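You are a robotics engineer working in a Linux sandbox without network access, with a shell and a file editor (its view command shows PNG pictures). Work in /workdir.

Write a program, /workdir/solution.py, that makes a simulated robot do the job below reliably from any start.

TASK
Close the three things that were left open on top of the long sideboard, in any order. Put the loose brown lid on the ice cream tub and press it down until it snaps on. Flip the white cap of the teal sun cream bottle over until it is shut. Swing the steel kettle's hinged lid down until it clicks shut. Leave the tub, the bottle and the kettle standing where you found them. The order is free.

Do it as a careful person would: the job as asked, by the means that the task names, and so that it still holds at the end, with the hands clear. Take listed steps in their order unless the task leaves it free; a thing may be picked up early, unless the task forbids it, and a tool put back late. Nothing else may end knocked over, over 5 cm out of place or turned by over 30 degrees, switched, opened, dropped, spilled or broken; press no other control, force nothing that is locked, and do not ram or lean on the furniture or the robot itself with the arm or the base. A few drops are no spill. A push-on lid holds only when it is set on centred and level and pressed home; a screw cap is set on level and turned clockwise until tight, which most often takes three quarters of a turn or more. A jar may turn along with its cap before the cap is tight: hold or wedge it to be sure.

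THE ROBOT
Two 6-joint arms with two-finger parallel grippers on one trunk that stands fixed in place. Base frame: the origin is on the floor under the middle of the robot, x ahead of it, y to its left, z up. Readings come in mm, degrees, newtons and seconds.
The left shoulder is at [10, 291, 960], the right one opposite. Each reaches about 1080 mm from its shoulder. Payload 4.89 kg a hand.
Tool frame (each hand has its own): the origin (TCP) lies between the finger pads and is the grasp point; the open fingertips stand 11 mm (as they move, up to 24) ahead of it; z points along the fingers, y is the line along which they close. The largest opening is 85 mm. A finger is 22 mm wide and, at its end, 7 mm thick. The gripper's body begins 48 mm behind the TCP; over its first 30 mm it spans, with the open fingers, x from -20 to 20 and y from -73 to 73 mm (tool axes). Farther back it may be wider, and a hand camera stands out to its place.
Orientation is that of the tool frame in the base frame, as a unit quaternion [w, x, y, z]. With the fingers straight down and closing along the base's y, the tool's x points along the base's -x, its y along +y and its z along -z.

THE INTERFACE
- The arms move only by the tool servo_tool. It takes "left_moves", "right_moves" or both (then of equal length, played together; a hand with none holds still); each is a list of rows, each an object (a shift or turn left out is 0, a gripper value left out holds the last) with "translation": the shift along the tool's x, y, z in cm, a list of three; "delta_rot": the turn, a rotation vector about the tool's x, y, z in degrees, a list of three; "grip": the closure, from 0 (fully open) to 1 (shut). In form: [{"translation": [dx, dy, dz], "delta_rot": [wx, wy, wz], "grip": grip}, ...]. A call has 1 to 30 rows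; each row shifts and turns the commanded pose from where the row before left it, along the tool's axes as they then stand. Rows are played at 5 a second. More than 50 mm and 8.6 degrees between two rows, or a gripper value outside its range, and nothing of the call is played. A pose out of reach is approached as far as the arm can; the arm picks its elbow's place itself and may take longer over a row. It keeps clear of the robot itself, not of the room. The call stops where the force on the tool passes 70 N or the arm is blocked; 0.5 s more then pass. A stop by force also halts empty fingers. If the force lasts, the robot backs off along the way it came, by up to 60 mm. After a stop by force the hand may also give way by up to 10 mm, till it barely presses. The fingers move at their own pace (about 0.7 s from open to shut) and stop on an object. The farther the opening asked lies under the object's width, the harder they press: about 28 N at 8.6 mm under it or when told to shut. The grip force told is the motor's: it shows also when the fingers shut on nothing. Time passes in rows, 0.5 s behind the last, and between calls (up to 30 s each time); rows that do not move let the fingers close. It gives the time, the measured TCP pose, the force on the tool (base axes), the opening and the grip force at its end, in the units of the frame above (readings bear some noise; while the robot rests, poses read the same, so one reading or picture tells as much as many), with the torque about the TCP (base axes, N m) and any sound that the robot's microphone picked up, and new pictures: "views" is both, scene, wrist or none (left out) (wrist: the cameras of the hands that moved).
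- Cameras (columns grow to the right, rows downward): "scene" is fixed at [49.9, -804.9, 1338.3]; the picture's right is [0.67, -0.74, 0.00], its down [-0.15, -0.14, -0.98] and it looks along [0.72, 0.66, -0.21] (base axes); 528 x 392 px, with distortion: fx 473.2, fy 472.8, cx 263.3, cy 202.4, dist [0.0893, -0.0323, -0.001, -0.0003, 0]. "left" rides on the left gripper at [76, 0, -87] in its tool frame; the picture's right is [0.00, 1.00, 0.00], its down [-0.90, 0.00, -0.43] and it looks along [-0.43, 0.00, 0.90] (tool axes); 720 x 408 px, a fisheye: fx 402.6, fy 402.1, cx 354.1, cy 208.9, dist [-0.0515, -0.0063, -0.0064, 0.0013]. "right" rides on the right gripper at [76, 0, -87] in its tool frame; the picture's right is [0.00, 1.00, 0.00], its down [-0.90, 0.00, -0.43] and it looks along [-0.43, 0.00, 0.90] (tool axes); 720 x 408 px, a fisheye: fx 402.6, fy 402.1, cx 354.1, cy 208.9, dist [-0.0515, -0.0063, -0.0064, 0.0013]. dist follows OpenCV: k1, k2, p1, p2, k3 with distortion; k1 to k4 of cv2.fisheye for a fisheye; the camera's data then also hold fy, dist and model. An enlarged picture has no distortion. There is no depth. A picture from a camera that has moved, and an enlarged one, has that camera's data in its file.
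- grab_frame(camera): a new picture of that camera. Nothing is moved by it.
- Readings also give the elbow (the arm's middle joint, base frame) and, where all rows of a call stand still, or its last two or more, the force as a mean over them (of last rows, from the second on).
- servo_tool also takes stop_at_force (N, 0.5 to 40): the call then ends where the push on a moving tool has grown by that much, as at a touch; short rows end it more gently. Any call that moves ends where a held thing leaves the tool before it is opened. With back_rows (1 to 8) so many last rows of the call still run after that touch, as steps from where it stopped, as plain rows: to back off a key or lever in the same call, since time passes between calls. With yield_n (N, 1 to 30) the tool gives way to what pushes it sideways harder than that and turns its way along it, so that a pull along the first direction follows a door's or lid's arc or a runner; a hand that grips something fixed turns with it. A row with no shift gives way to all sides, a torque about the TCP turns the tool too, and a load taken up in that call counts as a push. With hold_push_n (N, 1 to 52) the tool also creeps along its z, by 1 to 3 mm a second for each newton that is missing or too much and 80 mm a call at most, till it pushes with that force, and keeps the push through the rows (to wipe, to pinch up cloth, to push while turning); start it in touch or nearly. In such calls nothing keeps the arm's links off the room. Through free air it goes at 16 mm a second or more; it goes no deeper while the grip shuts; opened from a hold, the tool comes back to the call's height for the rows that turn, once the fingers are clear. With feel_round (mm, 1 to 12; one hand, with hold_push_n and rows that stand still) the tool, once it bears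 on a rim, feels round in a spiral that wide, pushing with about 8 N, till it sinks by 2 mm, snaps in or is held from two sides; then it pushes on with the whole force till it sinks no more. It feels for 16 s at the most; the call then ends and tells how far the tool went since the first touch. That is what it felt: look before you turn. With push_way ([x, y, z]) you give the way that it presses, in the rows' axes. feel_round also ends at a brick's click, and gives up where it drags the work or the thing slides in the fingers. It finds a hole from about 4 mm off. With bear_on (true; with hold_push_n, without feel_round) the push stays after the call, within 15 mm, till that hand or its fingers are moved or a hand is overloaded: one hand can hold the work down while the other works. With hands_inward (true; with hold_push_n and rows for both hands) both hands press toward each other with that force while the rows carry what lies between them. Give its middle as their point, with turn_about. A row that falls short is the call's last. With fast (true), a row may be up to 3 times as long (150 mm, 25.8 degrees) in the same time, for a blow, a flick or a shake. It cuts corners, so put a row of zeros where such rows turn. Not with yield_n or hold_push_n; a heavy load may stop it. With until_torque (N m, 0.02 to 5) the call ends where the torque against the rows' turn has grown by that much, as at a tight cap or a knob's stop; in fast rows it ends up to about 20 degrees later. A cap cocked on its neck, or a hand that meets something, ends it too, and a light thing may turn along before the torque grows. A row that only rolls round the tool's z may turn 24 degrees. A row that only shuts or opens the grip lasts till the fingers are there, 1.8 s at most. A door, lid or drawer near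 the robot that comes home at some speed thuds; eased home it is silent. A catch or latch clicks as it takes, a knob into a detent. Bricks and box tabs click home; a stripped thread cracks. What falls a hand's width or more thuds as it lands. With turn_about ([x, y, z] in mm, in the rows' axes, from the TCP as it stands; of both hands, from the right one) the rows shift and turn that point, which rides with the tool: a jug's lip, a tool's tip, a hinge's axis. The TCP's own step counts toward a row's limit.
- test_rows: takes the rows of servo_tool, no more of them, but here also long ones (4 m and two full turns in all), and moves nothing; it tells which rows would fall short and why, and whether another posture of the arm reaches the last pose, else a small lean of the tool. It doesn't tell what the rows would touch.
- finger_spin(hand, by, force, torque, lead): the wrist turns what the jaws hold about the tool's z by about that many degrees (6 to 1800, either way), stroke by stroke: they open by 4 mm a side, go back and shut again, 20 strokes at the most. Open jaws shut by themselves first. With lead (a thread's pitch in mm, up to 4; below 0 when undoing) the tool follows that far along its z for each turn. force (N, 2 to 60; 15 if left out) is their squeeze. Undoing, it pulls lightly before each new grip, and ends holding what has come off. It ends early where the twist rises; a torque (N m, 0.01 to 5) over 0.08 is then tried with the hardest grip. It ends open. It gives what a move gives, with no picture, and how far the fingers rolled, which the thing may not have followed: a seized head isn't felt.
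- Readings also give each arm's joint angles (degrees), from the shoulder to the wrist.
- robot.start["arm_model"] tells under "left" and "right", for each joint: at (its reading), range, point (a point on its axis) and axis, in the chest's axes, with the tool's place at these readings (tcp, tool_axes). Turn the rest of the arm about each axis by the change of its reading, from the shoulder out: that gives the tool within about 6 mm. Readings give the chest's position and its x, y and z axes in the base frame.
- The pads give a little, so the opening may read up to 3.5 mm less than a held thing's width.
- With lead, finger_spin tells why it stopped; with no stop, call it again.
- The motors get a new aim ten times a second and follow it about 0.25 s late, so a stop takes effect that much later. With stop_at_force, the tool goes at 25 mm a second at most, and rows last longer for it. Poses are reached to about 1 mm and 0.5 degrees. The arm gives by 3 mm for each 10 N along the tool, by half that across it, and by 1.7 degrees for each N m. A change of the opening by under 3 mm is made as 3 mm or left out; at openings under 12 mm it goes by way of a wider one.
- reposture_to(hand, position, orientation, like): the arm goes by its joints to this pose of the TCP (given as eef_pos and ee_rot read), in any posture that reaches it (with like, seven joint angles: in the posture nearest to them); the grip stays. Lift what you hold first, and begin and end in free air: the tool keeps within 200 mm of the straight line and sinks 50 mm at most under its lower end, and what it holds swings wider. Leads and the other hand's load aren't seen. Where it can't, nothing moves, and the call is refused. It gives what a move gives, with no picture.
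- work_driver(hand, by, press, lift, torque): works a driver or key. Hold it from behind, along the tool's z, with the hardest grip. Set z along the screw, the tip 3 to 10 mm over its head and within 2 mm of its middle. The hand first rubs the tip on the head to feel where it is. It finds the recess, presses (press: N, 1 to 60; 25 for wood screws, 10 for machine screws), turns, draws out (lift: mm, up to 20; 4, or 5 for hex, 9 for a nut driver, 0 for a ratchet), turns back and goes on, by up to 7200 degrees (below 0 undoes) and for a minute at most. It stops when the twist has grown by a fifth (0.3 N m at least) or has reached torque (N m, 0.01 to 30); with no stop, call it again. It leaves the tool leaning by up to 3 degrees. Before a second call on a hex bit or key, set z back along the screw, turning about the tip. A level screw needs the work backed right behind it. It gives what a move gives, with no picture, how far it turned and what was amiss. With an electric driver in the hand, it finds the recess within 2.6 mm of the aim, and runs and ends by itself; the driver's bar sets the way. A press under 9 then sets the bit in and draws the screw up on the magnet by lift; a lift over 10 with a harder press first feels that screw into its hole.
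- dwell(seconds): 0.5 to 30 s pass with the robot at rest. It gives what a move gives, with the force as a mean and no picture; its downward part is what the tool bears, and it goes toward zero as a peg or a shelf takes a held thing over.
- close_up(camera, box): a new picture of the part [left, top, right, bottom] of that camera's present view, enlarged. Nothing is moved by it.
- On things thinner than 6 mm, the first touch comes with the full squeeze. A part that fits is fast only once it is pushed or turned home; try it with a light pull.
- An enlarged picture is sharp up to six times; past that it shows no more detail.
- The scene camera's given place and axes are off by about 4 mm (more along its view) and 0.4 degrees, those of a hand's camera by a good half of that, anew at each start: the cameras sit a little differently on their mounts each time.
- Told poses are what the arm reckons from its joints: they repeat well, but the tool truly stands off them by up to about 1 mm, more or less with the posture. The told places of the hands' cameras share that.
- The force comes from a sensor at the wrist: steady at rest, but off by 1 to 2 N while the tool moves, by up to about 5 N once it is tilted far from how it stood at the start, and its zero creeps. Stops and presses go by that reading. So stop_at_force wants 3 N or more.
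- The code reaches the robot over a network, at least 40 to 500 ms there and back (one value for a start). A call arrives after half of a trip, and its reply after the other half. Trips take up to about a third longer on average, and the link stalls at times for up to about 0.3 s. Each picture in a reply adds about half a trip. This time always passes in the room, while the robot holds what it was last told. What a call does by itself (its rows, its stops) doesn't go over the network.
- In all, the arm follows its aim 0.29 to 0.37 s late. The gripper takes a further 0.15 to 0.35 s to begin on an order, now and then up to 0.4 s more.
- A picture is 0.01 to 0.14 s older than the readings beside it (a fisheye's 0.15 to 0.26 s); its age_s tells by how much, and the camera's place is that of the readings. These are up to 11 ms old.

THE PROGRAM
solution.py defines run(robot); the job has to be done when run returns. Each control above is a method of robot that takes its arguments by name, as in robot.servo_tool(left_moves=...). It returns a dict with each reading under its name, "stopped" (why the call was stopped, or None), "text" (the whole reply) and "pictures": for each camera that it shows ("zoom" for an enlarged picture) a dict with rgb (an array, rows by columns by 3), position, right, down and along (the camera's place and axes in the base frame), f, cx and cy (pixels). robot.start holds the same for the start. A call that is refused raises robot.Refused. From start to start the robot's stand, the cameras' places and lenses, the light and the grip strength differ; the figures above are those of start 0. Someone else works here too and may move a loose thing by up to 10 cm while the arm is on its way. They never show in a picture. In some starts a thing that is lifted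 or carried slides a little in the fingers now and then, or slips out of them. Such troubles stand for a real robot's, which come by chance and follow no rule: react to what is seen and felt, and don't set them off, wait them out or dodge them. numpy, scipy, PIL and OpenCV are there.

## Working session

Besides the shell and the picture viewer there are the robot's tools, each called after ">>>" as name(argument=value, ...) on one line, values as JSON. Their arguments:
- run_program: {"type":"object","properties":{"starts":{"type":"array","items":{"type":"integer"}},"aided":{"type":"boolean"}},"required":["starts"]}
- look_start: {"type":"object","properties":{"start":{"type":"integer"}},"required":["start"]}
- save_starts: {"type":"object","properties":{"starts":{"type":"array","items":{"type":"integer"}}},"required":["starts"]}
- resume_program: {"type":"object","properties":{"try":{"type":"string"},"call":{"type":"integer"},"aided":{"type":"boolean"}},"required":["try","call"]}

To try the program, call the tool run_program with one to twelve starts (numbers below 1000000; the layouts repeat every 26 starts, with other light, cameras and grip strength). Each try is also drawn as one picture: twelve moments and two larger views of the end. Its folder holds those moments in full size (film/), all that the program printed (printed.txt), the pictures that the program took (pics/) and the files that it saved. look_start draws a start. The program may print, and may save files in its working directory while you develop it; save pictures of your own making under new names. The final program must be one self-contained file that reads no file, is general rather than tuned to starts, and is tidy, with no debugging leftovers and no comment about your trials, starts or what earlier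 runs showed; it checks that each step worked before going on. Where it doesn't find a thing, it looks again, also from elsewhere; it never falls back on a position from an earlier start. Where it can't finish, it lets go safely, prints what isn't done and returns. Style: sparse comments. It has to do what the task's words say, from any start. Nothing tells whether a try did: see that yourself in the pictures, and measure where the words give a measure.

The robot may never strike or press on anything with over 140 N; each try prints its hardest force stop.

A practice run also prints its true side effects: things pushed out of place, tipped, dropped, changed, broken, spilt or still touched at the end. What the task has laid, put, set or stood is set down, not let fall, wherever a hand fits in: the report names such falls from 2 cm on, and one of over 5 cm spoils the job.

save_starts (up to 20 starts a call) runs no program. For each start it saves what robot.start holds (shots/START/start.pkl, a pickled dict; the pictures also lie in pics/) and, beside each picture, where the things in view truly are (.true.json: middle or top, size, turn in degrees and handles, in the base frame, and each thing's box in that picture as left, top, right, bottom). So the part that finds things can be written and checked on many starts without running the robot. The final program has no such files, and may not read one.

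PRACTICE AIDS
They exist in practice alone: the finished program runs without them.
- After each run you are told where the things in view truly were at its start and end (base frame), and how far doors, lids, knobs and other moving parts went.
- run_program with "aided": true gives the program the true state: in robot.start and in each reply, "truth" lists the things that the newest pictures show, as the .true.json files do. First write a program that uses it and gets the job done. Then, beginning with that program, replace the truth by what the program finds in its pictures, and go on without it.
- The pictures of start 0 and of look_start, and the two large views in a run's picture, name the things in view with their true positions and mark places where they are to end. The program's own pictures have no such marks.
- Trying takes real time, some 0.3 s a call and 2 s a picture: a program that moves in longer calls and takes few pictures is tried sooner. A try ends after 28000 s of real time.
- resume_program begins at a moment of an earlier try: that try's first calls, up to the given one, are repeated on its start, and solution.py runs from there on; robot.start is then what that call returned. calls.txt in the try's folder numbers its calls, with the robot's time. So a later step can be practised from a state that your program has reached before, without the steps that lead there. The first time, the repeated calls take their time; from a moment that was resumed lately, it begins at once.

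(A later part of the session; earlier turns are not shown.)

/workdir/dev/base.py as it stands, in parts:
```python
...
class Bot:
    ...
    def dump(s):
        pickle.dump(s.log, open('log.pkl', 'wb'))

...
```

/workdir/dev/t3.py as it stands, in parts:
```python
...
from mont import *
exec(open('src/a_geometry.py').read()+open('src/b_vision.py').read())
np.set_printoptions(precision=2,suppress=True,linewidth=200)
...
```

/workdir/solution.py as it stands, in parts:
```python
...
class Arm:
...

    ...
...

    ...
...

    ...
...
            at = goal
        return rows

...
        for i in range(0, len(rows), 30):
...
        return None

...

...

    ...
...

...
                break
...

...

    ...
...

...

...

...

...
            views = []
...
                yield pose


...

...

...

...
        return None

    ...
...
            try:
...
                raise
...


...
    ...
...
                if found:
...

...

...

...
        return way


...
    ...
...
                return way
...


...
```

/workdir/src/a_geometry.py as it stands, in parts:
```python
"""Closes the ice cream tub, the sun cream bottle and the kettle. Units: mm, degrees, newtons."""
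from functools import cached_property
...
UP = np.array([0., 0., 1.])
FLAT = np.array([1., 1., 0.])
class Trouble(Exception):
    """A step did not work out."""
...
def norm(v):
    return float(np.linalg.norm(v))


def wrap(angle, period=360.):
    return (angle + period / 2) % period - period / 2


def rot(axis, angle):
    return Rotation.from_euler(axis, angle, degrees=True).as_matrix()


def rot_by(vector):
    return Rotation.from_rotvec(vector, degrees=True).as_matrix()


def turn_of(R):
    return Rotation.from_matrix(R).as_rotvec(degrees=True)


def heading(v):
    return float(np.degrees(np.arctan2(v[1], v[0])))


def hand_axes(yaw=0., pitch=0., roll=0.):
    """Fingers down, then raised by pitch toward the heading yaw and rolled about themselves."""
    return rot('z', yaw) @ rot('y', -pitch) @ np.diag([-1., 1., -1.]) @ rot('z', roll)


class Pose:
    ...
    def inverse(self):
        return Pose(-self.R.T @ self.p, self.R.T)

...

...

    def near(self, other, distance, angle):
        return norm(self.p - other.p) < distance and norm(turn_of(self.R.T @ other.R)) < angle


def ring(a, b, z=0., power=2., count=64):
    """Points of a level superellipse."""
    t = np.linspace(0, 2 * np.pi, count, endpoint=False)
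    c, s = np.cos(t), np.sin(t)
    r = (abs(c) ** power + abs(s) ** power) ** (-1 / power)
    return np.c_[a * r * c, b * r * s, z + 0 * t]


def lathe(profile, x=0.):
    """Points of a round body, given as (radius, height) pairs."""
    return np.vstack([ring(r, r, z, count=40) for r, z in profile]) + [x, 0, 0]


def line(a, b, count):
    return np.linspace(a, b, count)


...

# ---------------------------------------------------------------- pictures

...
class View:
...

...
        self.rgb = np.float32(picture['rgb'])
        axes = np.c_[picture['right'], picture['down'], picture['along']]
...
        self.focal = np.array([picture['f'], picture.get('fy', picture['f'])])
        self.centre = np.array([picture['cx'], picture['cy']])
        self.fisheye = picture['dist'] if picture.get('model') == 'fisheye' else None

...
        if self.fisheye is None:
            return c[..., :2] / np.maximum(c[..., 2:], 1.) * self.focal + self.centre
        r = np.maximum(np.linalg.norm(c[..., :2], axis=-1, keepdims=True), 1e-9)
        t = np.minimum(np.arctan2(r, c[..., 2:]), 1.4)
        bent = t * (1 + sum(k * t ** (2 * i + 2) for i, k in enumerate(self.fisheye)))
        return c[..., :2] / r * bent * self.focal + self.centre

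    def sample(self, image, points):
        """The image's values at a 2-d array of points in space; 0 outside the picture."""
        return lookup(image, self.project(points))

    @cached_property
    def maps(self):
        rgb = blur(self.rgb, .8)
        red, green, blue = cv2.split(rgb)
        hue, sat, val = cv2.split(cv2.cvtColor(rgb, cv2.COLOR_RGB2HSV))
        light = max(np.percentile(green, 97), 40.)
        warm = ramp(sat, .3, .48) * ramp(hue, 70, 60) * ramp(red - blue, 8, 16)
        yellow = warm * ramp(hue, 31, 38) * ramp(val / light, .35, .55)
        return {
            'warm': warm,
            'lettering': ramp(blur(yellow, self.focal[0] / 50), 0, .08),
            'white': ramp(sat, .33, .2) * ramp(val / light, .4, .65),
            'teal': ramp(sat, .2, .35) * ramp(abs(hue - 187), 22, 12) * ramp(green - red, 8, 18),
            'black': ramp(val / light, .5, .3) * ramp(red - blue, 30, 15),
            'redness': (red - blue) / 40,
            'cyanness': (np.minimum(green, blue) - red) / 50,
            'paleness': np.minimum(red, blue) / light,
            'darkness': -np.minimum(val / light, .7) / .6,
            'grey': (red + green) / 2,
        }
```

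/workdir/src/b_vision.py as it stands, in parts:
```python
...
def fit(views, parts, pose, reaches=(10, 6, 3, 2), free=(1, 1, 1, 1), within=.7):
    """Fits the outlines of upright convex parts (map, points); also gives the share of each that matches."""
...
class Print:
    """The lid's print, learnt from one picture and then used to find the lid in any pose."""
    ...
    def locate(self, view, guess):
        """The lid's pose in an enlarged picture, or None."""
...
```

```bash
cd /workdir && python3 - <<'EOF'
s=open('src/a_geometry.py').read()
s=s.replace('''    """A picture with its camera. `mount` corrects the told place of the camera."""

    def __init__(self, picture, mount=None):
''','''    """A picture with its camera. `shift` corrects the told place of the camera, in its own axes."""

    def __init__(self, picture, shift=(0, 0, 0)):
''')
s=s.replace('''        self.told = Pose(picture['position'], Rotation.from_matrix(axes).as_matrix())
        self.camera = self.told @ mount if mount else self.told
''','''        self.camera = Pose(picture['position'], Rotation.from_matrix(axes).as_matrix()) @ Pose(shift, 0)
''')
a=s.index('    def sees('); b=s.index('    def sample(')
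s=s[:a]+s[b:]
a=s.index('    def on_plane('); b=s.index('    @cached_property')
s=s[:a]+s[b:]
s=s.replace('''    def project(self, points, camera=None):
        c = (camera or self.camera).inverse(points)''','''    def project(self, points):
        c = self.camera.inverse(points)''')
s=s.replace('''    def near(self, other''','''    def facing(self, yaw):
        """This pose or its half turn, whichever points nearer to the heading."""
        return self if abs(wrap(self.yaw - yaw)) <= 90 else self @ Pose([0, 0, 0], 180)

    def near(self, other''')
open('src/a_geometry.py','w').write(s)
s=open('src/b_vision.py').read()
s=s[:s.index('\n\ndef solve_mount')]
open('src/b_vision.py','w').write(s)
EOF
mv src/c_things.py dev/old_things.py
cat > src/c_arm.py <<'EOF'


# ---------------------------------------------------------------- the arms

WIDE = 85.
TIP = 24.  # how far the shut fingertips stand ahead of the TCP


class Arm:
    def __init__(self, robot, side, sounds):
        self.robot, self.side, self.sounds, self.reading = robot, side, sounds, robot.start
        self.base = np.add(robot.start['arm_model'][side]['point'][0], robot.start['chest position'])
        self.home = Pose([450, .62 * self.base[1], 1250], hand_axes())
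        self.lens = self.pose.inverse @ View(robot.start['pictures'][side]).camera
        self.lens_shift = np.zeros(3)
        self.evidence = np.c_[np.diag([.3, .3, .2]), np.zeros(3)]

    @property
    def pose(self):
        w, x, y, z = self.reading[self.side + '_ee_rot']
        return Pose(self.reading[self.side + '_eef_pos'], Rotation.from_quat([x, y, z, w]).as_matrix())

    @property
    def opening(self):
        return self.reading[self.side + '_opening']

    def heard(self, sound):
        return any(sound in text for text in self.sounds)

    def rows(self, way, step, turn):
        rows, at = [], self.pose
        for goal in way:
            spin = turn_of(at.R.T @ goal.R)
            count = int(max(norm(goal.p - at.p) / step, norm(spin) / turn)) + 1
            for i in range(count):
                shift = (goal.p - at.p) @ at.R @ rot_by(spin * i / count) / count
                rows.append({'translation': (shift / 10).tolist(), 'delta_rot': (spin / count).tolist()})
            at = goal
        return rows

    def play(self, rows, **options):
        """Plays the rows; gives the reason if they were stopped."""
        for i in range(0, len(rows), 30):
            self.reading = self.robot.servo_tool(**{self.side + '_moves': rows[i:i + 30]}, **options)
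            self.sounds += [text for text in self.reading['text'].splitlines() if 'heard' in text]
            if self.reading['stopped']:
                return self.reading['stopped']
        return None

    def reaches(self, *way):
        return 'fall short' not in self.robot.test_rows(**{self.side + '_moves': self.rows(way, 200, 45)})['text']

    def move(self, *way, step=35., turn=7., opening=None, **options):
        rows = self.rows(way, step, turn) + [{}, {}]
        if opening is not None:
            rows[0]['grip'] = 1 - opening / WIDE
        stopped = self.play(rows, **options)
        if stopped or not self.pose.near(way[-1], 25, 5):
            raise Trouble(f'the {self.side} hand did not get through: {stopped or "out of reach"}')

    def grip(self, opening):
        self.play([{'grip': 1 - opening / WIDE}] + [{}] * 3)

    def rise(self, height):
        self.play(self.rows([self.pose + height * UP], 15, 7) + [{}])

    def touch(self, shift, force=3.5, step=2.):
        """Creeps along the shift; tells whether it met something."""
        return bool(self.play(self.rows([self.pose + shift], step, 7), stop_at_force=force))

    def press(self, sound):
        """Presses straight down, harder and harder until the sound comes, and lifts off."""
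        for force in (5, 10, 15, 20, 27, 35, 43, 52, 52):
            if self.heard(sound) or self.play([{}] * 5, hold_push_n=force, push_way=(-self.pose.R[2]).tolist()):
                break
        self.rise(60)

    def reposture(self, pose, like):
        x, y, z, w = Rotation.from_matrix(pose.R).as_quat()
        self.reading = self.robot.reposture_to(hand=self.side, position=pose.p.tolist(),
                                               orientation=[w, x, y, z], like=like)
        if not self.pose.near(pose, 25, 5):
            raise Trouble(f'the {self.side} arm could not change its posture')

    def go_home(self):
        if not self.pose.near(self.home, 20, 5):
            self.move(self.pose + np.clip(1150 - self.pose.p[2], 0, 20) * UP, self.home)

    def frame(self):
        return View(self.robot.grab_frame(camera=self.side)['pictures'][self.side], self.lens_shift)

    def zoom(self, target, radius):
        """An enlarged picture of the surroundings of a point."""
        wide = View(self.robot.start['pictures'][self.side])
        wide.camera = self.pose @ self.lens
        px = wide.project(Pose(target, wide.camera.R)(ring(radius, radius, count=8)))
        size = np.array(wide.rgb.shape[1::-1])
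        low = np.clip(px.min(0), 0, size - 40)
        box = np.r_[low, np.clip(px.max(0), low + 40, size)].astype(int).tolist()
        return View(self.robot.close_up(camera=self.side, box=box)['pictures']['zoom'], self.lens_shift)

    def aimed(self, target, distance, yaw, pitch):
        """The hand's pose from which its camera looks at the target."""
        axes = hand_axes(yaw, pitch)
        return Pose(target - axes @ self.lens([0, 0, distance]), axes)

    def look(self, target, radius, distance, yaw, pitch):
        for flatter in (0, 12, 24):
            pose = self.aimed(target, distance, yaw, pitch + flatter)
            if self.reaches(pose):
                self.move(pose, opening=WIDE)
                return self.zoom(target, radius)
        raise Trouble(f'the {self.side} hand cannot get near enough to look')

    def measure(self, views, parts, pose):
        """Fits a thing in several views; how they disagree tells how the camera sits on its mount."""
        pose, _ = fit(views, parts, pose)
        singles = [fit([view], parts, pose, (6, 3, 2)) for view in views]
        if all(match.mean() > .3 and single.near(pose, 10, 4) for single, match in singles):
            rows = np.array([np.c_[view.camera.R, view.camera.R @ self.lens_shift - single.p]
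                             for view, (single, _) in zip(views, singles)])
            self.evidence = np.vstack([self.evidence, *(rows - rows.mean(0))])
            shift = np.linalg.lstsq(self.evidence[:, :3], self.evidence[:, 3], rcond=None)[0]
            for view in views:
                view.camera = view.camera @ Pose(shift - self.lens_shift, 0)
            self.lens_shift = shift
        return fit(views, parts, pose, (4, 2))

    def scan(self, stations, probes, heights, yaws, enough):
        """Looks over the sideboard from one station (x, y, z, yaw, pitch) after another; yields likely poses."""
        for x, y, z, yaw, pitch in stations:
            views = []
            for side in (-1, 1):
                self.move(Pose([x, y + 50 * side, z], hand_axes(yaw - 5 * side, pitch)), opening=WIDE)
                views.append(self.frame())
            centre = np.array([800, y + 300 * np.sin(np.radians(yaw)), np.mean(heights)])
            pose, score = search(views, probes, centre, (250, 350, np.ptp(heights) / 2), (5, 5, 8), yaws)
            if score > enough:
                yield pose
EOF
cat > src/d_hinged.py <<'EOF'


# ---------------------------------------------------------------- the kettle and the bottle
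# Their origins lie on their hinges, and a shut lid points along -x.
# Parts are (map, points of a convex body); probes are (map, weight, points).

def swung(points, angle):
    return np.asarray(points, float) @ rot('y', angle).T


class Hinged:
    """A thing whose lid is swung over with the shut fingertips and then pressed until it clicks."""

    def __init__(self, left, right):
        self.left, self.right = left, right

    def identify(self, arm, views, guesses):
        """The hinge's pose and the lid's angle that fit the views best, or None."""
        def best(angles):
            fits = [(*fit(views, self.parts(angle), guess, within=2.), angle) for guess in guesses for angle in angles]
            return max(fits, key=lambda found: found[1].mean())

        for angles in ([self.OPEN], np.linspace(0, self.OPEN, 9)):
            hinge, _, angle = best(angles)
            hinge, match = arm.measure(views, self.parts(angle), hinge)
            if np.all(match > self.MATCH):
                return hinge, angle
        return None

    def shows(self, view, hinge, angle, slack):
        seen, match = fit([view], self.parts(angle), hinge, (8, 4, 2), (1, 1, 0, 1), within=1.5)
        return seen.near(hinge, slack, 2 * slack) and match.mean() > np.mean(self.MATCH) and match[0] > self.MATCH[0]

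    def close(self):
        arm, hinge, angle = self.find()
        if angle > 0 or not arm.heard('click'):
            over, behind, *arc = self.way(arm, hinge)
            arm.move(over, opening=0)
            if not self.shows(arm.frame(), hinge, angle, self.SLACK):
                raise Trouble('it is no longer where it was seen')
            try:
                arm.move(behind, step=5, stop_at_force=6)
                arm.move(*arc, step=self.STEP, stop_at_force=self.SWING_FORCE)
                if not arm.touch(-35 * UP, 3, 1.5):
                    raise Trouble('the fingers did not meet its lid')
            except Trouble:
                arm.rise(70)
                raise
            arm.press('click')
        if not arm.heard('click'):
            raise Trouble('its lid did not click')
        if not any(self.shows(view, hinge, 0, 12) for view in self.views(arm, hinge)):
            raise Trouble('its lid does not look shut')


class Kettle(Hinged):
    NAME = 'the kettle'
    OPEN, STEP, SWING_FORCE, SLACK, MATCH = 82., 5., 25., 8., (.3, .2, .1)
    STATIONS = [(560, -290, 1200, -12, 38), (520, -150, 1230, -30, 40), (540, -300, 1150, -5, 50), (560, -80, 1200, 0, 38)]
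    LID = np.maximum(lathe([(52.3, -6.8), (57.9, -3.4), (57.9, 2), (45, 6.5), (20, 8.6)], -61.4),
                     [-103.4, -np.inf, -np.inf])
    KNOB = lathe([(8.7, 18), (11.7, 20.5), (11.7, 24.7), (7.7, 27.7)], -74.6)
    HANDLE = np.vstack([lathe([(10, -27)], 56.2), lathe([(10, -125)], 66.3)])

    def parts(self, angle):
        return [('darkness', swung(self.LID, angle)), ('darkness', swung(self.KNOB, angle)), ('darkness', self.HANDLE)]

    def probes(self, angle):
        lid = swung(np.vstack([ring(38, 40, 2, count=10) - [58, 0, 0], [[-74.5, 0, 22]] * 3]), angle)
        above = swung(np.vstack([ring(45, 45, 30, count=8) - [65, 0, 0], [[-74.5, 0, 42]] * 2]), angle)
        handle = np.vstack([line([15, 0, -14], [45, 0, -15], 3), line([56, 0, -30], [66, 0, -120], 5)])
        beside = np.vstack([line([80, 0, -10], [90, 0, -110], 4), line([30, 0, -45], [36, 0, -100], 3)])
        return [('black', 1, lid), ('black', -1, above), ('black', .6, handle), ('black', -.6, beside)]

    def views(self, arm, hinge):
        for yaw, pitch in ((-15, 20), (-45, 45), (-5, 45)):
            yield arm.look(hinge([-15, 0, 0]), 150, 360, yaw, pitch)

    def find(self):
        arm = self.right
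        for angle in (self.OPEN, 0):
            probes = self.probes(angle)
            for rough in arm.scan(self.STATIONS, probes, (930, 1090), range(0, 360, 15), 1.):
                views = list(self.views(arm, rough))
                guess, _ = search(views, probes, rough.p, (110, 110, 50), 5, range(0, 360, 10))
                found = self.identify(arm, views, [guess])
                if found:
                    return arm, *found
        raise Trouble('it was not found')

    def way(self, arm, hinge):
        side = np.sign(hinge.R[0, 1])
        axes = hand_axes(heading(side * hinge.R[:, 1]), 40)

        def beside_knob(angle, above, aside=28):
            return Pose(hinge(swung([-78, -side * aside, above], angle)) - 16 * axes[:, 2], axes)

        way = [beside_knob(self.OPEN, 50, 110) + 30 * UP, beside_knob(self.OPEN, 45)]
        way += [beside_knob(angle, 20) for angle in (self.OPEN, 70, 55, 40, 25, 12)]
        if not arm.reaches(*way):
            raise Trouble('it is out of reach')
        return way


class Bottle(Hinged):
    NAME = 'the sun cream bottle'
    OPEN, STEP, SWING_FORCE, SLACK, MATCH = 130., 3., 10., 4., (.4, .4, .3)
    STATIONS = [(580, -60, 1180, 25, 12), (560, -130, 1250, 20, 15), (520, 0, 1200, 40, 25), (560, -260, 1220, 0, 15)]
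    MIDDLE = np.array([-15.5, 0., 0.])
    BODY = np.vstack([ring(16.6 - d, 27.1 - d, z, 5.) for d, z in ((5.4, -16.3), (1.8, -18.3), (0, -23.3), (0, -90))]) + MIDDLE
    COLLAR = lathe([(15, -2.4), (15, -13.3)]) + MIDDLE
    CAP = lathe([(15, -.4), (15, 2.9)], -15)
    # Where the leading edge of the fingertips goes: (behind, above) the hinge.
    SWEEP = [(36, 60), (36, 14), (26, 14), (22, 17), (16, 20), (10, 22), (4, 23), (-2, 23), (-8, 22), (-14, 20),
             (-20, 17), (-25, 13)]

    def parts(self, angle):
        cap, collar = swung(self.CAP, angle), self.COLLAR
        if angle < 40:
            cap = collar = np.vstack([cap, collar])
        return [('paleness', cap), ('paleness', collar), ('cyanness', self.BODY)]

    def probes(self):
        return [('teal', 1, np.vstack([ring(14, 24, z, 4., 10) for z in (-45, -70)])),
                ('teal', -1, np.vstack([ring(45, 40, z, 2., 10) for z in (-25, -70)])),
                ('white', 1, ring(11, 11, -7, count=8))]

    def views(self, arm, hinge):
        for yaw, pitch in ((-35, 8), (0, 35), (35, 8)):
            yield arm.look(hinge([-8, 0, -15]), 75, 260, heading(hinge.p - arm.base) + yaw * np.sign(arm.base[1]), pitch)

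    def find(self):
        for rough in self.right.scan(self.STATIONS, self.probes(), (860, 1020), range(0, 180, 30), 1.1):
            arm, other = sorted((self.left, self.right), key=lambda arm: norm(rough.p - arm.base))
            other.go_home()
            views = list(self.views(arm, Pose(rough.p, 0)))
            top, _ = search(views, self.probes(), rough.p, (70, 70, 50), 4, range(0, 180, 15))
            found = self.identify(arm, views, [top.facing(yaw) @ Pose(-self.MIDDLE, 0) for yaw in (top.yaw, top.yaw + 180)])
            if found:
                return arm, *found
            self.left.go_home()
        raise Trouble('it was not found')

    def way(self, arm, hinge):
        """The sweep with upright fingers or, where the arm is too short for that, with the hand leaning sideways."""
        hand = hinge.facing(heading(hinge.p - arm.base))
        outward = (hinge.p - arm.base) * FLAT / norm(hinge.p - arm.base)
        side = np.sign(outward @ hand.R[:, 1])
        for lean, pitch in ((0, 0), (15, 0), (25, 0), (25, 10), (30, 15)):
            axes = hand.R @ rot('x', side * lean) @ hand_axes(0, pitch)
            edge = [11 * (hand.R[:, 0] @ hinge.R[:, 0]), -6 * side * (lean > 0), TIP]
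            way = [Pose(hinge([behind, 0, above]) - axes @ edge, axes) for behind, above in self.SWEEP]
            if arm.reaches(way[0] + 20 * outward, *way):
                return way
        raise Trouble('it is out of reach')
EOF
cat > src/e_tub.py <<'EOF'


# ---------------------------------------------------------------- the tub
# The lid's and the tub's origins lie in the middle of their tops, x along their length.

LID_A, LID_B, LID_HEIGHT, TUB_A, TUB_B, ROUNDING = 86.5, 59.2, 9.5, 82.6, 56.9, 3.9
SEATED = 4.7  # the top of the loosely seated lid over the rim
LID_PARTS = [('redness', np.vstack([ring(LID_A - d, LID_B - d, z, ROUNDING, 96)
                                    for d, z in ((1.5, .5), (0, -1.5), (0, -7))]))]
LID_PROBES = [('warm', 1, ring(LID_A - 6, LID_B - 6, 0, ROUNDING, 28)),
              ('warm', -1, ring(LID_A + 7, LID_B + 7, 0, ROUNDING, 28)),
              ('lettering', .7, ring(30, 10, count=6))]
RIM = ring(TUB_A, TUB_B, 0, ROUNDING, 96)
TUB_PARTS = [('paleness', np.vstack([RIM, RIM - 7 * UP]))]
TUB_PROBES = [('white', 1, ring(TUB_A - 2.5, TUB_B - 2.5, 0, ROUNDING, 32)),
              ('white', -1, ring(TUB_A + 11, TUB_B + 11, 0, ROUNDING, 24)),
              ('warm', .7, ring(55, 32, 0, ROUNDING, 12))]
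# The front edge of the black top; the tops of the white doors reach 20 mm beyond it.
EDGE_PROBES = [(name, 1, np.vstack([line([x, -160, 0], [x, 160, 0], 33) for x in offsets]))
               for name, offsets in (('black', (2, 4, 10)), ('white', (-2, -4, -10)))]


class Tub:
    """The flat lid is slid over the sideboard's edge, taken there by its faces, set on the tub and pressed home."""
    NAME = 'the ice cream tub'
    STATIONS = [(580, 260, 1230, 0, 5), (560, 380, 1250, -10, 12), (560, 120, 1250, 0, 12), (500, 260, 1300, 0, 20)]
    INSET = 31.  # the lid's middle behind the edge when it is taken
    SLANT = 45.  # between the fingers and the lid's length, so that the wrist can make the quarter turn
    UPRIGHT = Pose([540, 350, 1020], hand_axes()), [0, 10, 0, 100, 110, 90, 0]
    LEVEL = Pose([590, 350, 1010], hand_axes(0, 90, 90)), [0, 20, 0, 130, 60, -90, 90]

    def __init__(self, hand, eye):
        self.hand, self.eye = hand, eye
        self.print = self.tub = None

    def close(self):
        if not (self.print and self.lid_on_tub()):
            self.tub = self.find_tub()
            self.carry(self.slide_to_edge(self.find_lid()))
        self.seat()

    def find_tub(self):
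        for rough in self.hand.scan(self.STATIONS, TUB_PROBES, (810, 960), range(0, 180, 8), 1.):
            views = [self.hand.look(rough.p, 130, 300, yaw, pitch) for yaw, pitch in ((-50, 0), (-10, 25), (25, -5))]
            guess, _ = search(views, TUB_PROBES, rough.p, (70, 70, 30), 3, rough.yaw + np.arange(-24, 25, 4))
            tub, match = self.hand.measure(views, TUB_PARTS, guess)
            if match[0] > .4:
                return tub.facing(-90)
        raise Trouble('the tub was not found')

    def find_lid(self):
        heights = self.tub.p[2] - np.array([110, 60])
        for rough in self.hand.scan(self.STATIONS, LID_PROBES, heights, range(0, 180, 8), .9):
            views = [self.hand.look(rough.p, 140, 330, yaw, pitch) for yaw, pitch in ((40, -5), (-50, 5), (0, -8))]
            guess, _ = search(views, LID_PROBES, rough.p, (70, 70, 30), 3, rough.yaw + np.arange(-24, 25, 4))
            lid, match = self.hand.measure(views, LID_PARTS, guess)
            if match[0] > .4:
                self.print = Print(views[-1], fit(views[-1:], LID_PARTS, lid, (3, 2), (1, 1, 0, 1))[0])
                return lid
        raise Trouble('the lid was not found lying flat')

    def see_lid(self, guess):
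        for yaw, pitch in ((0, -8), (-40, 5)):
            lid = self.print.locate(self.hand.look(guess.p, 140, 330, yaw, pitch), guess)
            if lid:
                return lid.facing(guess.yaw)
        return None

    def lid_on_tub(self):
        lid = self.see_lid(self.tub + SEATED * UP)
        return lid if lid and lid.p[2] > self.tub.p[2] - 8 and lid.tilt < 20 else None

    def drag(self, lid, goal, force, step):
        """Slides the lid to the goal under the spread fingertips."""
        hand = self.hand
        axes = hand_axes(wrap((goal.yaw + wrap(lid.yaw - goal.yaw) / 2), 90) + wrap(lid.yaw - goal.yaw) / 2)
        hand.move(Pose(lid.p + 110 * UP, axes), Pose(lid.p + 45 * UP, axes), step=20, opening=WIDE)
        try:
            if not hand.touch(-50 * UP) or hand.pose.p[2] > lid.p[2] + 30:
                raise Trouble('the fingers did not meet the lid')
            hand.play([{}] * 3, hold_push_n=force)
            end = Pose(goal.p * FLAT, goal.yaw) @ Pose(lid.p * FLAT, lid.yaw).inverse @ hand.pose
            hand.play(hand.rows([end], step, step / 2) + [{}, {}], hold_push_n=force)
        finally:
            hand.rise(100)

    def slide_to_edge(self, lid):
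        edge, score = search([self.hand.frame()], EDGE_PROBES, lid.p - [150, 0, LID_HEIGHT], (200, 0, 0), 2, range(-30, 31))
        if score < 1.2:
            raise Trouble("the sideboard's edge was not found")
        lane, tub = edge.inverse(lid.p)[1], edge.inverse(self.tub(RIM))[:, 1]
        lane = max(lane, tub.max() + LID_B + 20) if lane > tub.mean() else min(lane, tub.min() - LID_B - 20)
        goal = edge @ Pose([self.INSET, lane, LID_HEIGHT], 0)
        lid = lid.facing(goal.yaw)
        for _ in range(5):
            off = goal.inverse @ lid
            if -12 < off.p[0] < 4 and abs(off.p[1]) < 12 and abs(off.yaw) < 4:
                return Pose(lid.p, lid.yaw)
            self.drag(lid, goal @ Pose([-4, 0, 0], 0), 5, 5)
            lid = self.see_lid(goal)
            if not lid:
                break
        raise Trouble('the lid could not be slid to the edge')

    def watch(self, guess):
        lid = self.print.locate(self.eye.zoom(guess.p, 125), guess)
        return lid and lid.facing(guess.yaw)

    def watch_tub(self):
        """The tub as the other hand sees it; that hand then stays put to watch the lid come."""
        tub = self.tub
        for yaw in (55, 55, 40, 65):
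            view = self.eye.look(tub.p, 125, 450, yaw, 17)
            seen, match = fit([view], TUB_PARTS, tub)
            if match[0] > .5 and seen.near(tub, 20, 10):
                return seen
            tub = search([self.eye.frame()], TUB_PROBES, tub.p, (160, 160, 6), 3, range(0, 180, 4))[0].facing(-90)
        raise Trouble('the tub was lost from sight')

    def holding(self):
        return 4 < self.hand.opening < 14

    def carry(self, lid):
        hand = self.hand
        axes = hand_axes(lid.yaw + self.SLANT, 90, 90)
        grasp = Pose(lid([16 - LID_A, 0, -LID_HEIGHT / 2]) - TIP * axes[:, 2], axes)
        before = grasp + -45 * lid.R[:, 0]
        hand.move(self.UPRIGHT[0])
        hand.reposture(*self.LEVEL)
        try:
            tub = self.watch_tub()
            between_eyes = self.tub.p - tub.p if tub.near(self.tub, 8, 3) else np.zeros(3)
            hand.move(Pose(before.p + 110 * UP, rot('z', -15) @ axes), before, step=25, opening=38)
            self.take(lid, grasp, before)
            try:
                self.tub = self.set_on(grasp.inverse @ lid) + between_eyes
            except Trouble:
                if self.holding():
                    self.put_back(grasp, before)
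                raise
        finally:
            hand.rise(max(960 - hand.pose.p[2], 10))
            hand.move(self.LEVEL[0])
            self.eye.go_home()
            hand.reposture(*self.UPRIGHT)

    def take(self, lid, grasp, before):
        hand = self.hand
        if not hand.touch(grasp.p - hand.pose.p, 6, 5):
            seen = self.watch(lid)
            if seen and seen.near(lid, 12, 6):
                hand.grip(0)
                if self.holding():
                    hand.move(grasp + 120 * UP, step=15)
                    return
                hand.grip(38)
        hand.move(before, step=8)
        raise Trouble('the lid could not be taken')

    def put_back(self, grasp, before):
        self.hand.move(self.hand.pose + 20 * UP, grasp + 130 * UP, grasp + 20 * UP, step=15, turn=4)
        self.hand.touch(-20 * UP, 5)
        self.hand.grip(38)
        self.hand.move(before, step=8)

    def set_on(self, held):
        """Brings the lid over the tub under the other hand's eye and lets it down; gives the tub's pose."""
        hand = self.hand
        tub = self.watch_tub()
        for _ in range(3):
            start, hover = hand.pose @ held, tub + 37 * UP
            spin = turn_of(start.R.T @ hover.R)
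            hand.move(*[Pose(start.p + s * (hover.p - start.p), start.R @ rot_by(s * spin)) @ held.inverse
                        for s in np.linspace(0, 1, 7)[1:]], step=20, turn=5)
            seen, match = fit([self.eye.zoom(tub.p, 125)], TUB_PARTS, tub, (3, 2), (1, 1, 0, 1))
            if match[0] > .2 and seen.near(tub, 2.5, 2):
                break
            hand.move(start @ held.inverse, step=20, turn=5)
            tub = self.watch_tub()
        else:
            raise Trouble('the tub does not stay in sight')

        # The far skirt goes just beyond the far rim, where it catches when the lower finger is drawn out.
        for height in (26, 21, 21, 21, 21):
            goal = tub @ Pose([2, 0, height], rot('y', 1.5))
            lid = self.watch(hand.pose @ held)
            if not lid or not self.holding():
                raise Trouble('the lid was lost on the way')
            held = hand.pose.inverse @ lid
            if lid.near(goal, 2, .7) and norm((lid.p - goal.p) * FLAT) < .6:
                break
            hand.move(goal @ held.inverse, step=4, turn=2)
        if not hand.touch(-22 * UP, 3.5, 1.):
            raise Trouble("the tub's rim was not felt")
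        hand.play([{'grip': 1 - 20 / WIDE}] + hand.rows([hand.pose + 7.5 * UP], 8, 7) + [{}] * 4) if 0 else None
        hand.move(hand.pose + 7.5 * UP, opening=20)
        hand.move(hand.pose + -45 * tub.R[:, 0], step=3)
        return tub

    def seat(self):
        """Nudges the lid until it lies level round the rim, then presses it on."""
        hand, pressed = self.hand, False
        for _ in range(10):
            lid = self.lid_on_tub()
            if not lid:
                raise Trouble('the lid is not on the tub')
            height = lid.p[2] - self.tub.p[2] - SEATED
            if hand.heard('snap') and lid.tilt < 2 and height < 3:
                return
            if lid.tilt < 1 and height < 3 and not pressed:
                self.tub = Pose([*lid.p[:2], self.tub.p[2]], lid.yaw)
                hand.move(Pose(lid.p + (TIP + 20) * UP, hand_axes(lid.yaw + 90)), step=20, opening=0)
                if not hand.touch(-35 * UP):
                    hand.rise(80)
                    raise Trouble('the fingers did not meet the lid')
                hand.press('snap')
                pressed = True
            else:
                # The skirt rides on the rim at the lid's high side, so the tub lies that way.
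                uphill = -lid.R[:, 2] * FLAT / max(norm(lid.R[:2, 2]), .02)
                self.tub += uphill * max(2.5 - (self.tub.p - lid.p) @ uphill, 0)
                self.drag(lid, self.tub, 3, 1)
                pressed = False
        raise Trouble('the lid did not snap on')
EOF
cat > src/f_run.py <<'EOF'


# ---------------------------------------------------------------- the job

def attempt(robot, name, step):
    try:
        step()
        return True
    except (Trouble, robot.Refused) as trouble:
        print(f'{name}: {trouble}')
        return False


def run(robot):
    sounds = []
    left, right = Arm(robot, 'left', sounds), Arm(robot, 'right', sounds)

    def clear_hands():
        for arm in (left, right):
            attempt(robot, f'the {arm.side} arm', arm.go_home)

    clear_hands()
    left_open = []
    for thing in (Kettle(left, right), Bottle(left, right), Tub(left, right)):
        sounds.clear()
        for _ in range(4):
            closed = attempt(robot, thing.NAME, thing.close)
            clear_hands()
            if closed:
                break
        else:
            left_open.append(thing.NAME)
    print('Not closed: ' + ', '.join(left_open) if left_open else 'All three are closed.')
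EOF
sed -i '/if 0 else None/d' src/e_tub.py
cat > dev/tail.py <<'EOF'


# ======== development logging only
import pickle, traceback, sys
np.set_printoptions(precision=2, suppress=True, linewidth=200)
_OUT=[]; _PICS=[]; _T={}
def _log(*a): _OUT.append(' '.join(str(x) for x in a))
Pose.__repr__=lambda s:f'<{s.p[0]:.1f} {s.p[1]:.1f} {s.p[2]:.1f} y{s.yaw:.1f} t{s.tilt:.1f}>'
def _state(r):
    o=[]
    for x in r.get('truth') or []:
        n=x['name']; t=None
        if n in('flip cap','kettle lid'): t=f"{x['now']} {[int(v) for v in x['pivot']]} y{wrap(heading(x['axis'])-90):.0f}"
        if n in('sun cream bottle','ice cream tub') or (n=='lid' and x['size'][0]>100): t=f"{[int(v) for v in x['centre']]} y{x.get('yaw')} t{x.get('tilt')}"
        if t and _T.get(n)!=t: _T[n]=t; o.append('TRUE '+n[:4]+' '+t)
    return ' | '.join(o)
class _Proxy:
    def __init__(s,r): s.r=r; s.start=r.start; s.Refused=r.Refused; s.n=0
    def __getattr__(s,name):
        def call(**kw):
            s.n+=1; r=getattr(s.r,name)(**kw)
            who='/'.join(f.name for f in traceback.extract_stack()[:-1] if f.filename==_log.__code__.co_filename and f.name not in('run','attempt','play','close','<listcomp>','g','<genexpr>','<module>'))
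            if name=='test_rows':
                if 'short' in r['text']: _log(s.n,who,r['text'][:160])
            elif name in('grab_frame','close_up'):
                p=dict(list(r['pictures'].values())[0]); p.update(tag=who,cam=kw['camera'],truth=r.get('truth'),call=s.n); _PICS.append(p); _log(s.n,who,'PIC',len(_PICS)-1,_state(r))
            else:
                h='left' if 'left_moves' in kw or kw.get('hand')=='left' else 'right'
                extra=[l for l in r['text'].split('\n') if not l.startswith(('left','right','chest','clock','stopped'))]
                _log(s.n,who,h[0],f"t{r['clock']:.0f}",r[h+'_eef_pos'],'F',r[h+'_force'],'op',r[h+'_opening'],kw.get('hold_push_n',''),('T' if 'as much as was' in r['stopped'] else 'STOP '+r['stopped'][:150]) if r['stopped'] else '',extra or '',_state(r))
            r=dict(r); r.pop('truth',None)
            return r
        return call
def _wrap(f,name):
    def g(*a,**k):
        r=f(*a,**k); _log('   ',name,sys._getframe(1).f_code.co_name,r, a[0].lens_shift if name=='measure' else ''); return r
    return g
search=_wrap(search,'search'); fit=_wrap(fit,'fit'); Print.locate=_wrap(Print.locate,'locate'); Arm.measure=_wrap(Arm.measure,'measure')
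_run=run; _print=print
def print(*a): _log('PRINT',*a); _print(*a)
def run(robot):
    try: _run(_Proxy(robot))
    except Exception: _log('CRASH',traceback.format_exc()); raise
    finally:
        open('log.txt','w').write('\n'.join(_OUT)+'\n'); pickle.dump(_PICS,open('log.pkl','wb'))
EOF
cat src/*.py dev/tail.py > solution.py && python3 -c "import solution" && df -h /workdir | tail -1
```

```text
/dev/vda        252G  1.9G   80G   3% /
```

>>> run_program(starts=[0], aided=true)

```text
start 0: the program ran to its end; ended at 371 s after 186 calls; force stops 0; side effects: none; picture: runs/013_start0/film.png
truly, at the start (base frame, mm): ice cream tub middle [791.0, 83.0, 839.0], turned -97.0 degrees; flip cap middle [779.0, -67.0, 948.0], turned to 130.0 degrees (shut 0.0, open 130.0); kettle lid middle [855.0, -466.0, 1069.0], turned to 81.8 degrees (shut 0.0, open 82.0)
truly, at the end (base frame, mm): ice cream tub middle [792.0, 82.0, 839.0], turned -97.0 degrees; flip cap middle [753.0, -64.0, 938.0], turned to -0.0 degrees (shut 0.0, open 130.0); kettle lid middle [849.0, -515.0, 1012.0], turned to -0.0 degrees (shut 0.0, open 82.0)
truly, parts that move: flip cap turns from 0 (shut) to 130 (open) degrees: 130 at the start, 0 to 130 on the way, -0 at the end; kettle lid turns from 0 (shut) to 82 (open) degrees: 81.8 at the start, -0 to 81.8 on the way, -0 at the end; kettle switch turns from 0 (shut) to 14 (open) degrees: 0 at the start, 0 to 0 on the way, 0 at the end; china drawer slides from 0 (shut) to 303 (open) mm: 0 at the start, 0 to 0 on the way, 0 at the end
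All three are closed.
```

```bash
cd /workdir && grep -v "look/move\|scan/move\|PIC [0-9]* *$\|fit measure\|go_home" runs/013_start0/log.txt | cut -c1-210
```

```text
    search scan (<845.0 -452.4 1018.0 y75.0 t0.0>, 1.488659381866455) 
    search find (<860.0 -462.4 1013.0 y80.0 t0.0>, 1.5414917469024658) 
    fit best (<858.9 -458.2 1011.3 y82.4 t0.0>, array([0.59, 0.38, 0.25])) 
    measure identify (<855.2 -457.8 1011.4 y81.6 t0.0>, array([0.11, 0.08, 0.02])) [-8.27  1.72 -1.97]
    fit best (<855.8 -466.0 1014.8 y85.3 t0.0>, array([0.31, 0.15, 0.32])) 
    fit best (<852.1 -465.9 1013.0 y81.0 t0.0>, array([0.18, 0.06, 0.32])) 
    fit best (<858.4 -465.7 1007.1 y87.1 t0.0>, array([0.08, 0.03, 0.28])) 
    fit best (<855.2 -465.2 1007.9 y84.6 t0.0>, array([0.06, 0.04, 0.26])) 
    fit best (<858.2 -464.9 1007.1 y82.0 t0.0>, array([0.07, 0.03, 0.2 ])) 
    fit best (<860.8 -466.0 1013.7 y90.0 t0.0>, array([0.07, 0.01, 0.32])) 
    fit best (<859.4 -464.6 1019.2 y91.0 t0.0>, array([0.13, 0.1 , 0.27])) 
    fit best (<860.8 -464.8 1014.9 y86.9 t0.0>, array([0.17, 0.07, 0.21])) 
    fit best (<854.7 -465.7 1013.3 y82.7 t0.0>, array([0.54, 0.53, 0.28])) 
    measure identify (<854.6 -465.7 1013.2 y82.7 t0.0>, array([0.49, 0.47, 0.18])) [-8.27  1.72 -1.97]
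17 move r t26 [740.7, -412.3, 1138.7] F [-0.7, -0.5, -0.7] op 0.0    
    fit shows (<853.4 -465.5 1013.2 y82.0 t0.0>, array([0.6 , 0.25, 0.23])) 
19 move r t32 [821.7, -427.6, 1108.8] F [-2.2, -0.3, -0.7] op 0.0    
20 move r t39 [806.2, -532.6, 1061.4] F [-1.6, -0.6, -1.6] op 0.0    TRUE kett 2.9 [857, -458, 1012] y83
21 touch r t43 [806.2, -532.6, 1046.0] F [-1.9, -0.1, 0.0] op 0.0  T  TRUE kett 2.8 [857, -458, 1012] y83
22 press r t45 [806.2, -532.7, 1045.4] F [-1.3, -0.2, 4.9] op 0.0 5   TRUE kett 2.4 [857, -458, 1012] y83
23 press r t47 [805.9, -532.6, 1044.3] F [-0.4, -0.6, 10.0] op 0.0 10   TRUE kett 1.8 [857, -458, 1012] y83
24 press r t49 [805.9, -532.6, 1041.8] F [-2.8, -2.7, 14.1] op 0.0 15  ['heard: click'] TRUE kett -0.0 [857, -458, 1012] y83
25 press/rise r t51 [806.8, -533.3, 1093.9] F [-1.1, -0.2, -0.8] op 0.0    
    fit shows (<855.9 -465.6 1013.2 y82.8 t0.0>, array([0.68, 0.48, 0.29])) 
    search scan (<760.0 -68.2 932.0 y120.0 t0.0>, 1.7929999828338623) 
    search find (<760.0 -72.2 940.0 y165.0 t0.0>, 1.5230000019073486) 
    fit best (<743.7 -68.1 936.7 y172.2 t0.0>, array([0.21, 0.51, 0.41])) 
    fit best (<775.3 -71.4 937.0 y-5.8 t0.0>, array([0.42, 0.45, 0.44])) 
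    measure identify (<770.3 -68.1 938.6 y-2.3 t0.0>, array([0.33, 0.18, 0.12])) [-1.86  2.12 -2.65]
    fit best (<739.0 -63.9 935.7 y173.3 t0.0>, array([0.61, 0.61, 0.61])) 
    fit best (<738.9 -63.8 938.1 y173.0 t0.0>, array([0.61, 0.61, 0.63])) 
    fit best (<738.8 -63.8 938.1 y173.0 t0.0>, array([0.53, 0.53, 0.65])) 
    fit best (<738.9 -63.8 938.2 y173.0 t0.0>, array([0.23, 0.81, 0.6 ])) 
    fit best (<738.9 -63.8 938.2 y173.1 t0.0>, array([0.19, 0.79, 0.59])) 
    fit best (<738.8 -63.8 938.2 y172.8 t0.0>, array([0.28, 0.87, 0.61])) 
    fit best (<738.9 -63.8 938.2 y173.0 t0.0>, array([0.23, 0.85, 0.61])) 
    fit best (<738.9 -63.8 938.3 y173.0 t0.0>, array([0.14, 0.9 , 0.62])) 
    fit best (<738.9 -63.7 938.3 y172.9 t0.0>, array([0.25, 0.85, 0.61])) 
    fit best (<769.6 -67.6 938.1 y-7.2 t0.0>, array([0.58, 0.58, 0.62])) 
    fit best (<769.7 -67.5 938.1 y-7.0 t0.0>, array([0.6 , 0.6 , 0.57])) 
    fit best (<769.6 -67.5 938.1 y-7.0 t0.0>, array([0.51, 0.51, 0.57])) 
    fit best (<769.6 -67.6 938.3 y-7.2 t0.0>, array([0.15, 0.86, 0.59])) 
    fit best (<769.6 -67.6 938.4 y-7.1 t0.0>, array([0.18, 0.88, 0.58])) 
    fit best (<769.7 -67.5 938.3 y-7.1 t0.0>, array([0.23, 0.85, 0.56])) 
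    fit best (<769.6 -67.7 938.4 y-7.4 t0.0>, array([0.35, 0.82, 0.56])) 
    fit best (<769.8 -67.5 938.9 y-7.0 t0.0>, array([0.75, 0.82, 0.56])) 
    fit best (<769.5 -67.2 938.7 y-5.8 t0.0>, array([0.77, 0.86, 0.55])) 
    measure identify (<768.8 -66.1 938.3 y-6.1 t0.0>, array([0.72, 0.87, 0.53])) [-0.63  1.5  -2.14]
44 move r t81 [816.0, -71.2, 1022.0] F [-0.5, -0.4, -0.9] op 0.0    
    fit shows (<769.0 -66.4 938.3 y-6.3 t0.0>, array([0.71, 0.94, 0.58])) 
46 move r t86 [816.1, -71.3, 975.5] F [0.6, -0.2, -0.1] op 0.0    
47 move r t92 [754.4, -64.8, 975.4] F [0.0, -0.9, -0.7] op 0.0    TRUE flip 22.6 [768, -66, 937] y-7
48 move r t94 [754.4, -64.8, 975.3] F [0.0, -0.6, -0.9] op 0.0    
49 touch r t96 [754.3, -64.9, 967.2] F [-0.5, -0.3, -0.1] op 0.0  T  TRUE flip 6.3 [768, -66, 937] y-7
50 press r t98 [754.4, -64.7, 964.5] F [-0.7, -0.7, 4.5] op 0.0 5  ['heard: click'] TRUE flip 0.0 [769, -66, 937] y-7
51 press/rise r t101 [754.8, -64.6, 1022.4] F [-0.4, 0.1, -0.4] op 0.0    TRUE flip -0.0 [769, -66, 937] y-7
    fit shows (<769.2 -65.5 938.3 y-6.1 t0.0>, array([0.9 , 0.9 , 0.61])) 
    search scan (<790.0 80.0 877.0 y88.0 t0.0>, 1.4357500076293945) 
    search find_tub (<799.0 80.0 862.0 y84.0 t0.0>, 1.3171875476837158) 
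    measure find_tub (<789.2 82.8 887.8 y83.4 t0.0>, array([0.3])) [-0.77 -5.74  6.05]
    search scan (<795.0 77.9 861.0 y88.0 t0.0>, 1.3280625343322754) 
    search find_tub (<801.0 80.9 852.0 y84.0 t0.0>, 1.3131248950958252) 
    measure find_tub (<790.5 82.6 875.9 y83.1 t0.0>, array([0.41])) [-0.9  -6.65  7.47]
    search scan (<805.0 245.0 798.9 y176.0 t0.0>, 1.690000057220459) 
    search find_lid (<814.0 245.0 786.9 y172.0 t0.0>, 1.5717380046844482) 
    measure find_lid (<810.7 249.6 790.5 y173.3 t0.0>, array([0.58])) [-1.22 -5.86  7.22]
    fit find_lid (<810.1 249.8 790.5 y173.1 t0.0>, array([0.67])) 
    search slide_to_edge (<694.7 249.6 781.0 y-7.0 t0.0>, 1.8280808925628662) 
96 slide_to_edge/drag/move l t173 [810.9, 249.6, 835.5] F [0.2, -0.1, 0.6] op 85.1    
97 slide_to_edge/drag/touch l t177 [811.0, 249.5, 810.0] F [0.1, -0.4, 0.6] op 85.1  T  
98 slide_to_edge/drag l t179 [811.0, 249.5, 809.8] F [-1.2, -0.4, 4.4] op 85.1 5   
99 slide_to_edge/drag l t184 [723.6, 259.3, 809.9] F [0.2, -2.0, 4.9] op 85.8 5   TRUE lid [729, 261, 795] y174.0 t0
100 slide_to_edge/drag/rise l t187 [723.5, 260.1, 908.1] F [0.0, -0.3, -0.4] op 85.1    
    locate see_lid <727.5 259.5 790.7 y173.7 t0.0> 
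104 carry/move l t193 [540.3, 350.2, 1019.5] F [0.3, -0.6, -0.2] op 85.1    
105 carry/reposture l t197 [590.0, 349.9, 1010.2] F [2.5, 0.2, 0.9] op 85.1    
    fit watch_tub (<794.1 85.2 881.1 y-97.0 t0.0>, array([0.91])) 
109 carry/move l t205 [594.8, 255.6, 802.9] F [1.9, 0.7, 0.8] op 38.4    
110 carry/take/touch l t208 [637.7, 252.0, 785.8] F [2.0, 0.6, 0.6] op 38.4    
    locate watch <731.0 262.1 796.2 y173.6 t0.2> 
112 carry/take/grip l t212 [639.4, 252.4, 789.6] F [1.9, 1.6, 10.2] op 10.9    TRUE lid [729, 261, 798] y174.0 t6
113 carry/take/move l t215 [639.7, 251.2, 901.7] F [1.8, 0.7, 0.1] op 9.3    TRUE lid [730, 263, 899] y176.0 t2
    fit watch_tub (<794.5 85.3 880.5 y-97.0 t0.0>, array([0.89])) 
117 carry/set_on/move l t224 [789.2, 174.7, 911.6] F [0.9, 1.1, 0.1] op 9.3    TRUE lid [800, 85, 910] y85.0 t2
    fit set_on (<794.4 85.4 880.5 y-97.0 t0.0>, array([0.51])) 
    locate watch <801.0 85.3 912.3 y85.1 t1.5> 
120 carry/set_on/move l t227 [785.5, 172.3, 906.1] F [1.1, 0.8, 0.4] op 9.3    TRUE lid [793, 83, 904] y83.0 t2
    locate watch <793.9 83.0 906.8 y82.9 t1.5> 
122 carry/set_on/move l t230 [785.1, 173.2, 901.2] F [2.3, 1.7, 2.6] op 9.3    TRUE lid [793, 84, 899] y83.0 t2
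    locate watch <793.8 83.8 901.8 y83.0 t1.5> 
124 carry/set_on/move l t233 [785.3, 172.9, 901.2] F [0.5, 2.5, 4.1] op 9.3    TRUE ice  [791, 82, 839] y-97.0 t0
    locate watch <794.0 83.4 901.8 y82.9 t1.6> 
126 carry/set_on/touch l t235 [785.5, 172.8, 901.1] F [1.3, 0.1, 2.9] op 9.3  T  TRUE ice  [792, 82, 839] y-97.0 t0 | TRUE lid [793, 83, 899] y83.0 t2
127 carry/set_on/move l t237 [785.8, 173.0, 908.7] F [1.4, 0.8, 0.0] op 20.5    TRUE lid [793, 83, 896] y83.0 t5
128 carry/set_on/move l t242 [790.8, 218.0, 908.9] F [0.9, 1.3, 0.6] op 20.5    TRUE lid [794, 90, 886] y83.0 t3
129 carry/rise l t244 [790.6, 218.0, 959.9] F [0.9, 1.2, 0.3] op 20.5    
130 carry/move l t246 [589.1, 349.9, 1009.3] F [2.2, 0.3, 1.0] op 20.5    
132 carry/reposture l t254 [539.7, 349.9, 1019.8] F [0.1, -0.5, -0.4] op 20.5    
    locate see_lid <790.8 88.1 882.1 y82.8 t3.0> 
136 seat/drag/move l t263 [790.6, 88.3, 926.8] F [0.1, -0.1, 0.0] op 85.1    
137 seat/drag/touch l t267 [790.6, 88.5, 903.8] F [-0.1, -0.4, 0.5] op 85.1  T  TRUE lid [793, 90, 886] y83.0 t3
138 seat/drag l t269 [790.6, 88.5, 903.5] F [0.0, 0.3, 2.8] op 85.1 3   TRUE lid [794, 90, 886] y83.0 t3
139 seat/drag l t271 [790.6, 83.0, 902.3] F [-0.8, 0.8, 2.4] op 86.1 3   TRUE lid [793, 88, 886] y83.0 t3
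140 seat/drag/rise l t274 [789.8, 83.0, 1001.2] F [-0.1, -0.2, -0.2] op 85.1    TRUE lid [793, 87, 886] y83.0 t3
    locate see_lid <790.7 85.0 882.1 y83.1 t3.0> 
144 seat/drag/move l t281 [790.8, 85.8, 927.4] F [-0.1, 0.0, 0.0] op 85.1    
145 seat/drag/touch l t285 [790.4, 85.9, 903.7] F [-0.2, 0.1, 1.0] op 85.1  T  
146 seat/drag l t286 [790.4, 85.6, 903.3] F [-0.3, 0.0, 3.8] op 85.8 3   
147 seat/drag l t289 [790.3, 83.2, 903.0] F [-0.2, 0.8, 2.6] op 86.1 3   
148 seat/drag/rise l t291 [790.1, 83.1, 1001.9] F [-0.3, 0.1, -0.6] op 85.1    TRUE lid [793, 86, 886] y83.0 t3
    locate see_lid <790.4 84.3 882.4 y83.2 t3.0> 
152 seat/drag/move l t298 [790.2, 83.9, 927.6] F [0.2, 0.0, 0.1] op 85.1    
153 seat/drag/touch l t302 [790.0, 83.6, 903.4] F [0.1, 0.6, 0.8] op 85.1  T  
154 seat/drag l t304 [790.4, 83.8, 903.0] F [-0.6, 0.6, 3.4] op 85.1 3   
155 seat/drag l t306 [790.5, 81.5, 902.6] F [-0.5, 0.8, 2.4] op 86.1 3   
156 seat/drag/rise l t308 [789.6, 81.2, 1001.8] F [0.1, 0.0, -0.9] op 85.1    
    locate see_lid <790.5 83.9 882.0 y83.2 t3.0> 
160 seat/drag/move l t315 [790.7, 84.4, 927.6] F [0.2, 0.1, -0.1] op 85.1    
161 seat/drag/touch l t319 [790.7, 84.3, 903.6] F [0.3, 0.2, 0.5] op 85.1  T  
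162 seat/drag l t321 [790.7, 84.2, 903.1] F [0.1, 0.4, 3.1] op 85.1 3   
163 seat/drag l t323 [790.2, 82.1, 902.8] F [-0.3, 0.5, 2.5] op 86.1 3   TRUE lid [793, 85, 886] y83.0 t3
164 seat/drag/rise l t326 [790.6, 81.3, 1001.7] F [-0.2, -0.3, 0.0] op 85.1    
    locate see_lid <790.4 83.4 882.3 y83.2 t2.9> 
168 seat/drag/move l t333 [791.1, 83.2, 927.2] F [0.5, 0.1, 0.3] op 85.1    
169 seat/drag/touch l t337 [790.9, 83.2, 903.7] F [0.1, 0.2, 1.1] op 85.1  T  
170 seat/drag l t338 [790.9, 83.2, 903.4] F [0.5, 0.3, 2.7] op 85.1 3   
171 seat/drag l t340 [790.6, 80.4, 901.3] F [-0.3, 0.0, 0.2] op 85.1 3   TRUE lid [792, 82, 884] y84.0 t0
172 seat/drag/rise l t343 [790.2, 80.7, 1000.7] F [0.0, 0.0, 0.1] op 85.1    
    locate see_lid <788.8 80.0 880.2 y83.7 t0.3> 
176 seat/move l t350 [789.0, 80.7, 924.6] F [0.1, 0.0, -0.1] op 0.0    
177 seat/touch l t352 [789.2, 80.8, 912.6] F [-0.3, -0.4, 0.7] op 0.0  T  
178 seat/press l t354 [789.4, 80.7, 912.4] F [-0.3, -0.2, 5.8] op 0.0 5   
179 seat/press l t356 [789.5, 80.4, 912.2] F [-0.3, 1.4, 11.1] op 0.0 10   
180 seat/press l t358 [789.7, 80.5, 912.1] F [-1.8, 1.1, 14.6] op 0.0 15   
181 seat/press l t360 [789.4, 80.5, 911.0] F [-3.1, 1.0, 20.5] op 0.0 20  ['heard: snap'] TRUE lid [792, 82, 883] y84.0 t0
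182 seat/press/rise l t363 [789.2, 80.5, 960.1] F [0.1, -0.5, 0.1] op 0.0    
    locate see_lid <788.9 79.9 878.9 y83.7 t0.4> 
PRINT All three are closed.
```

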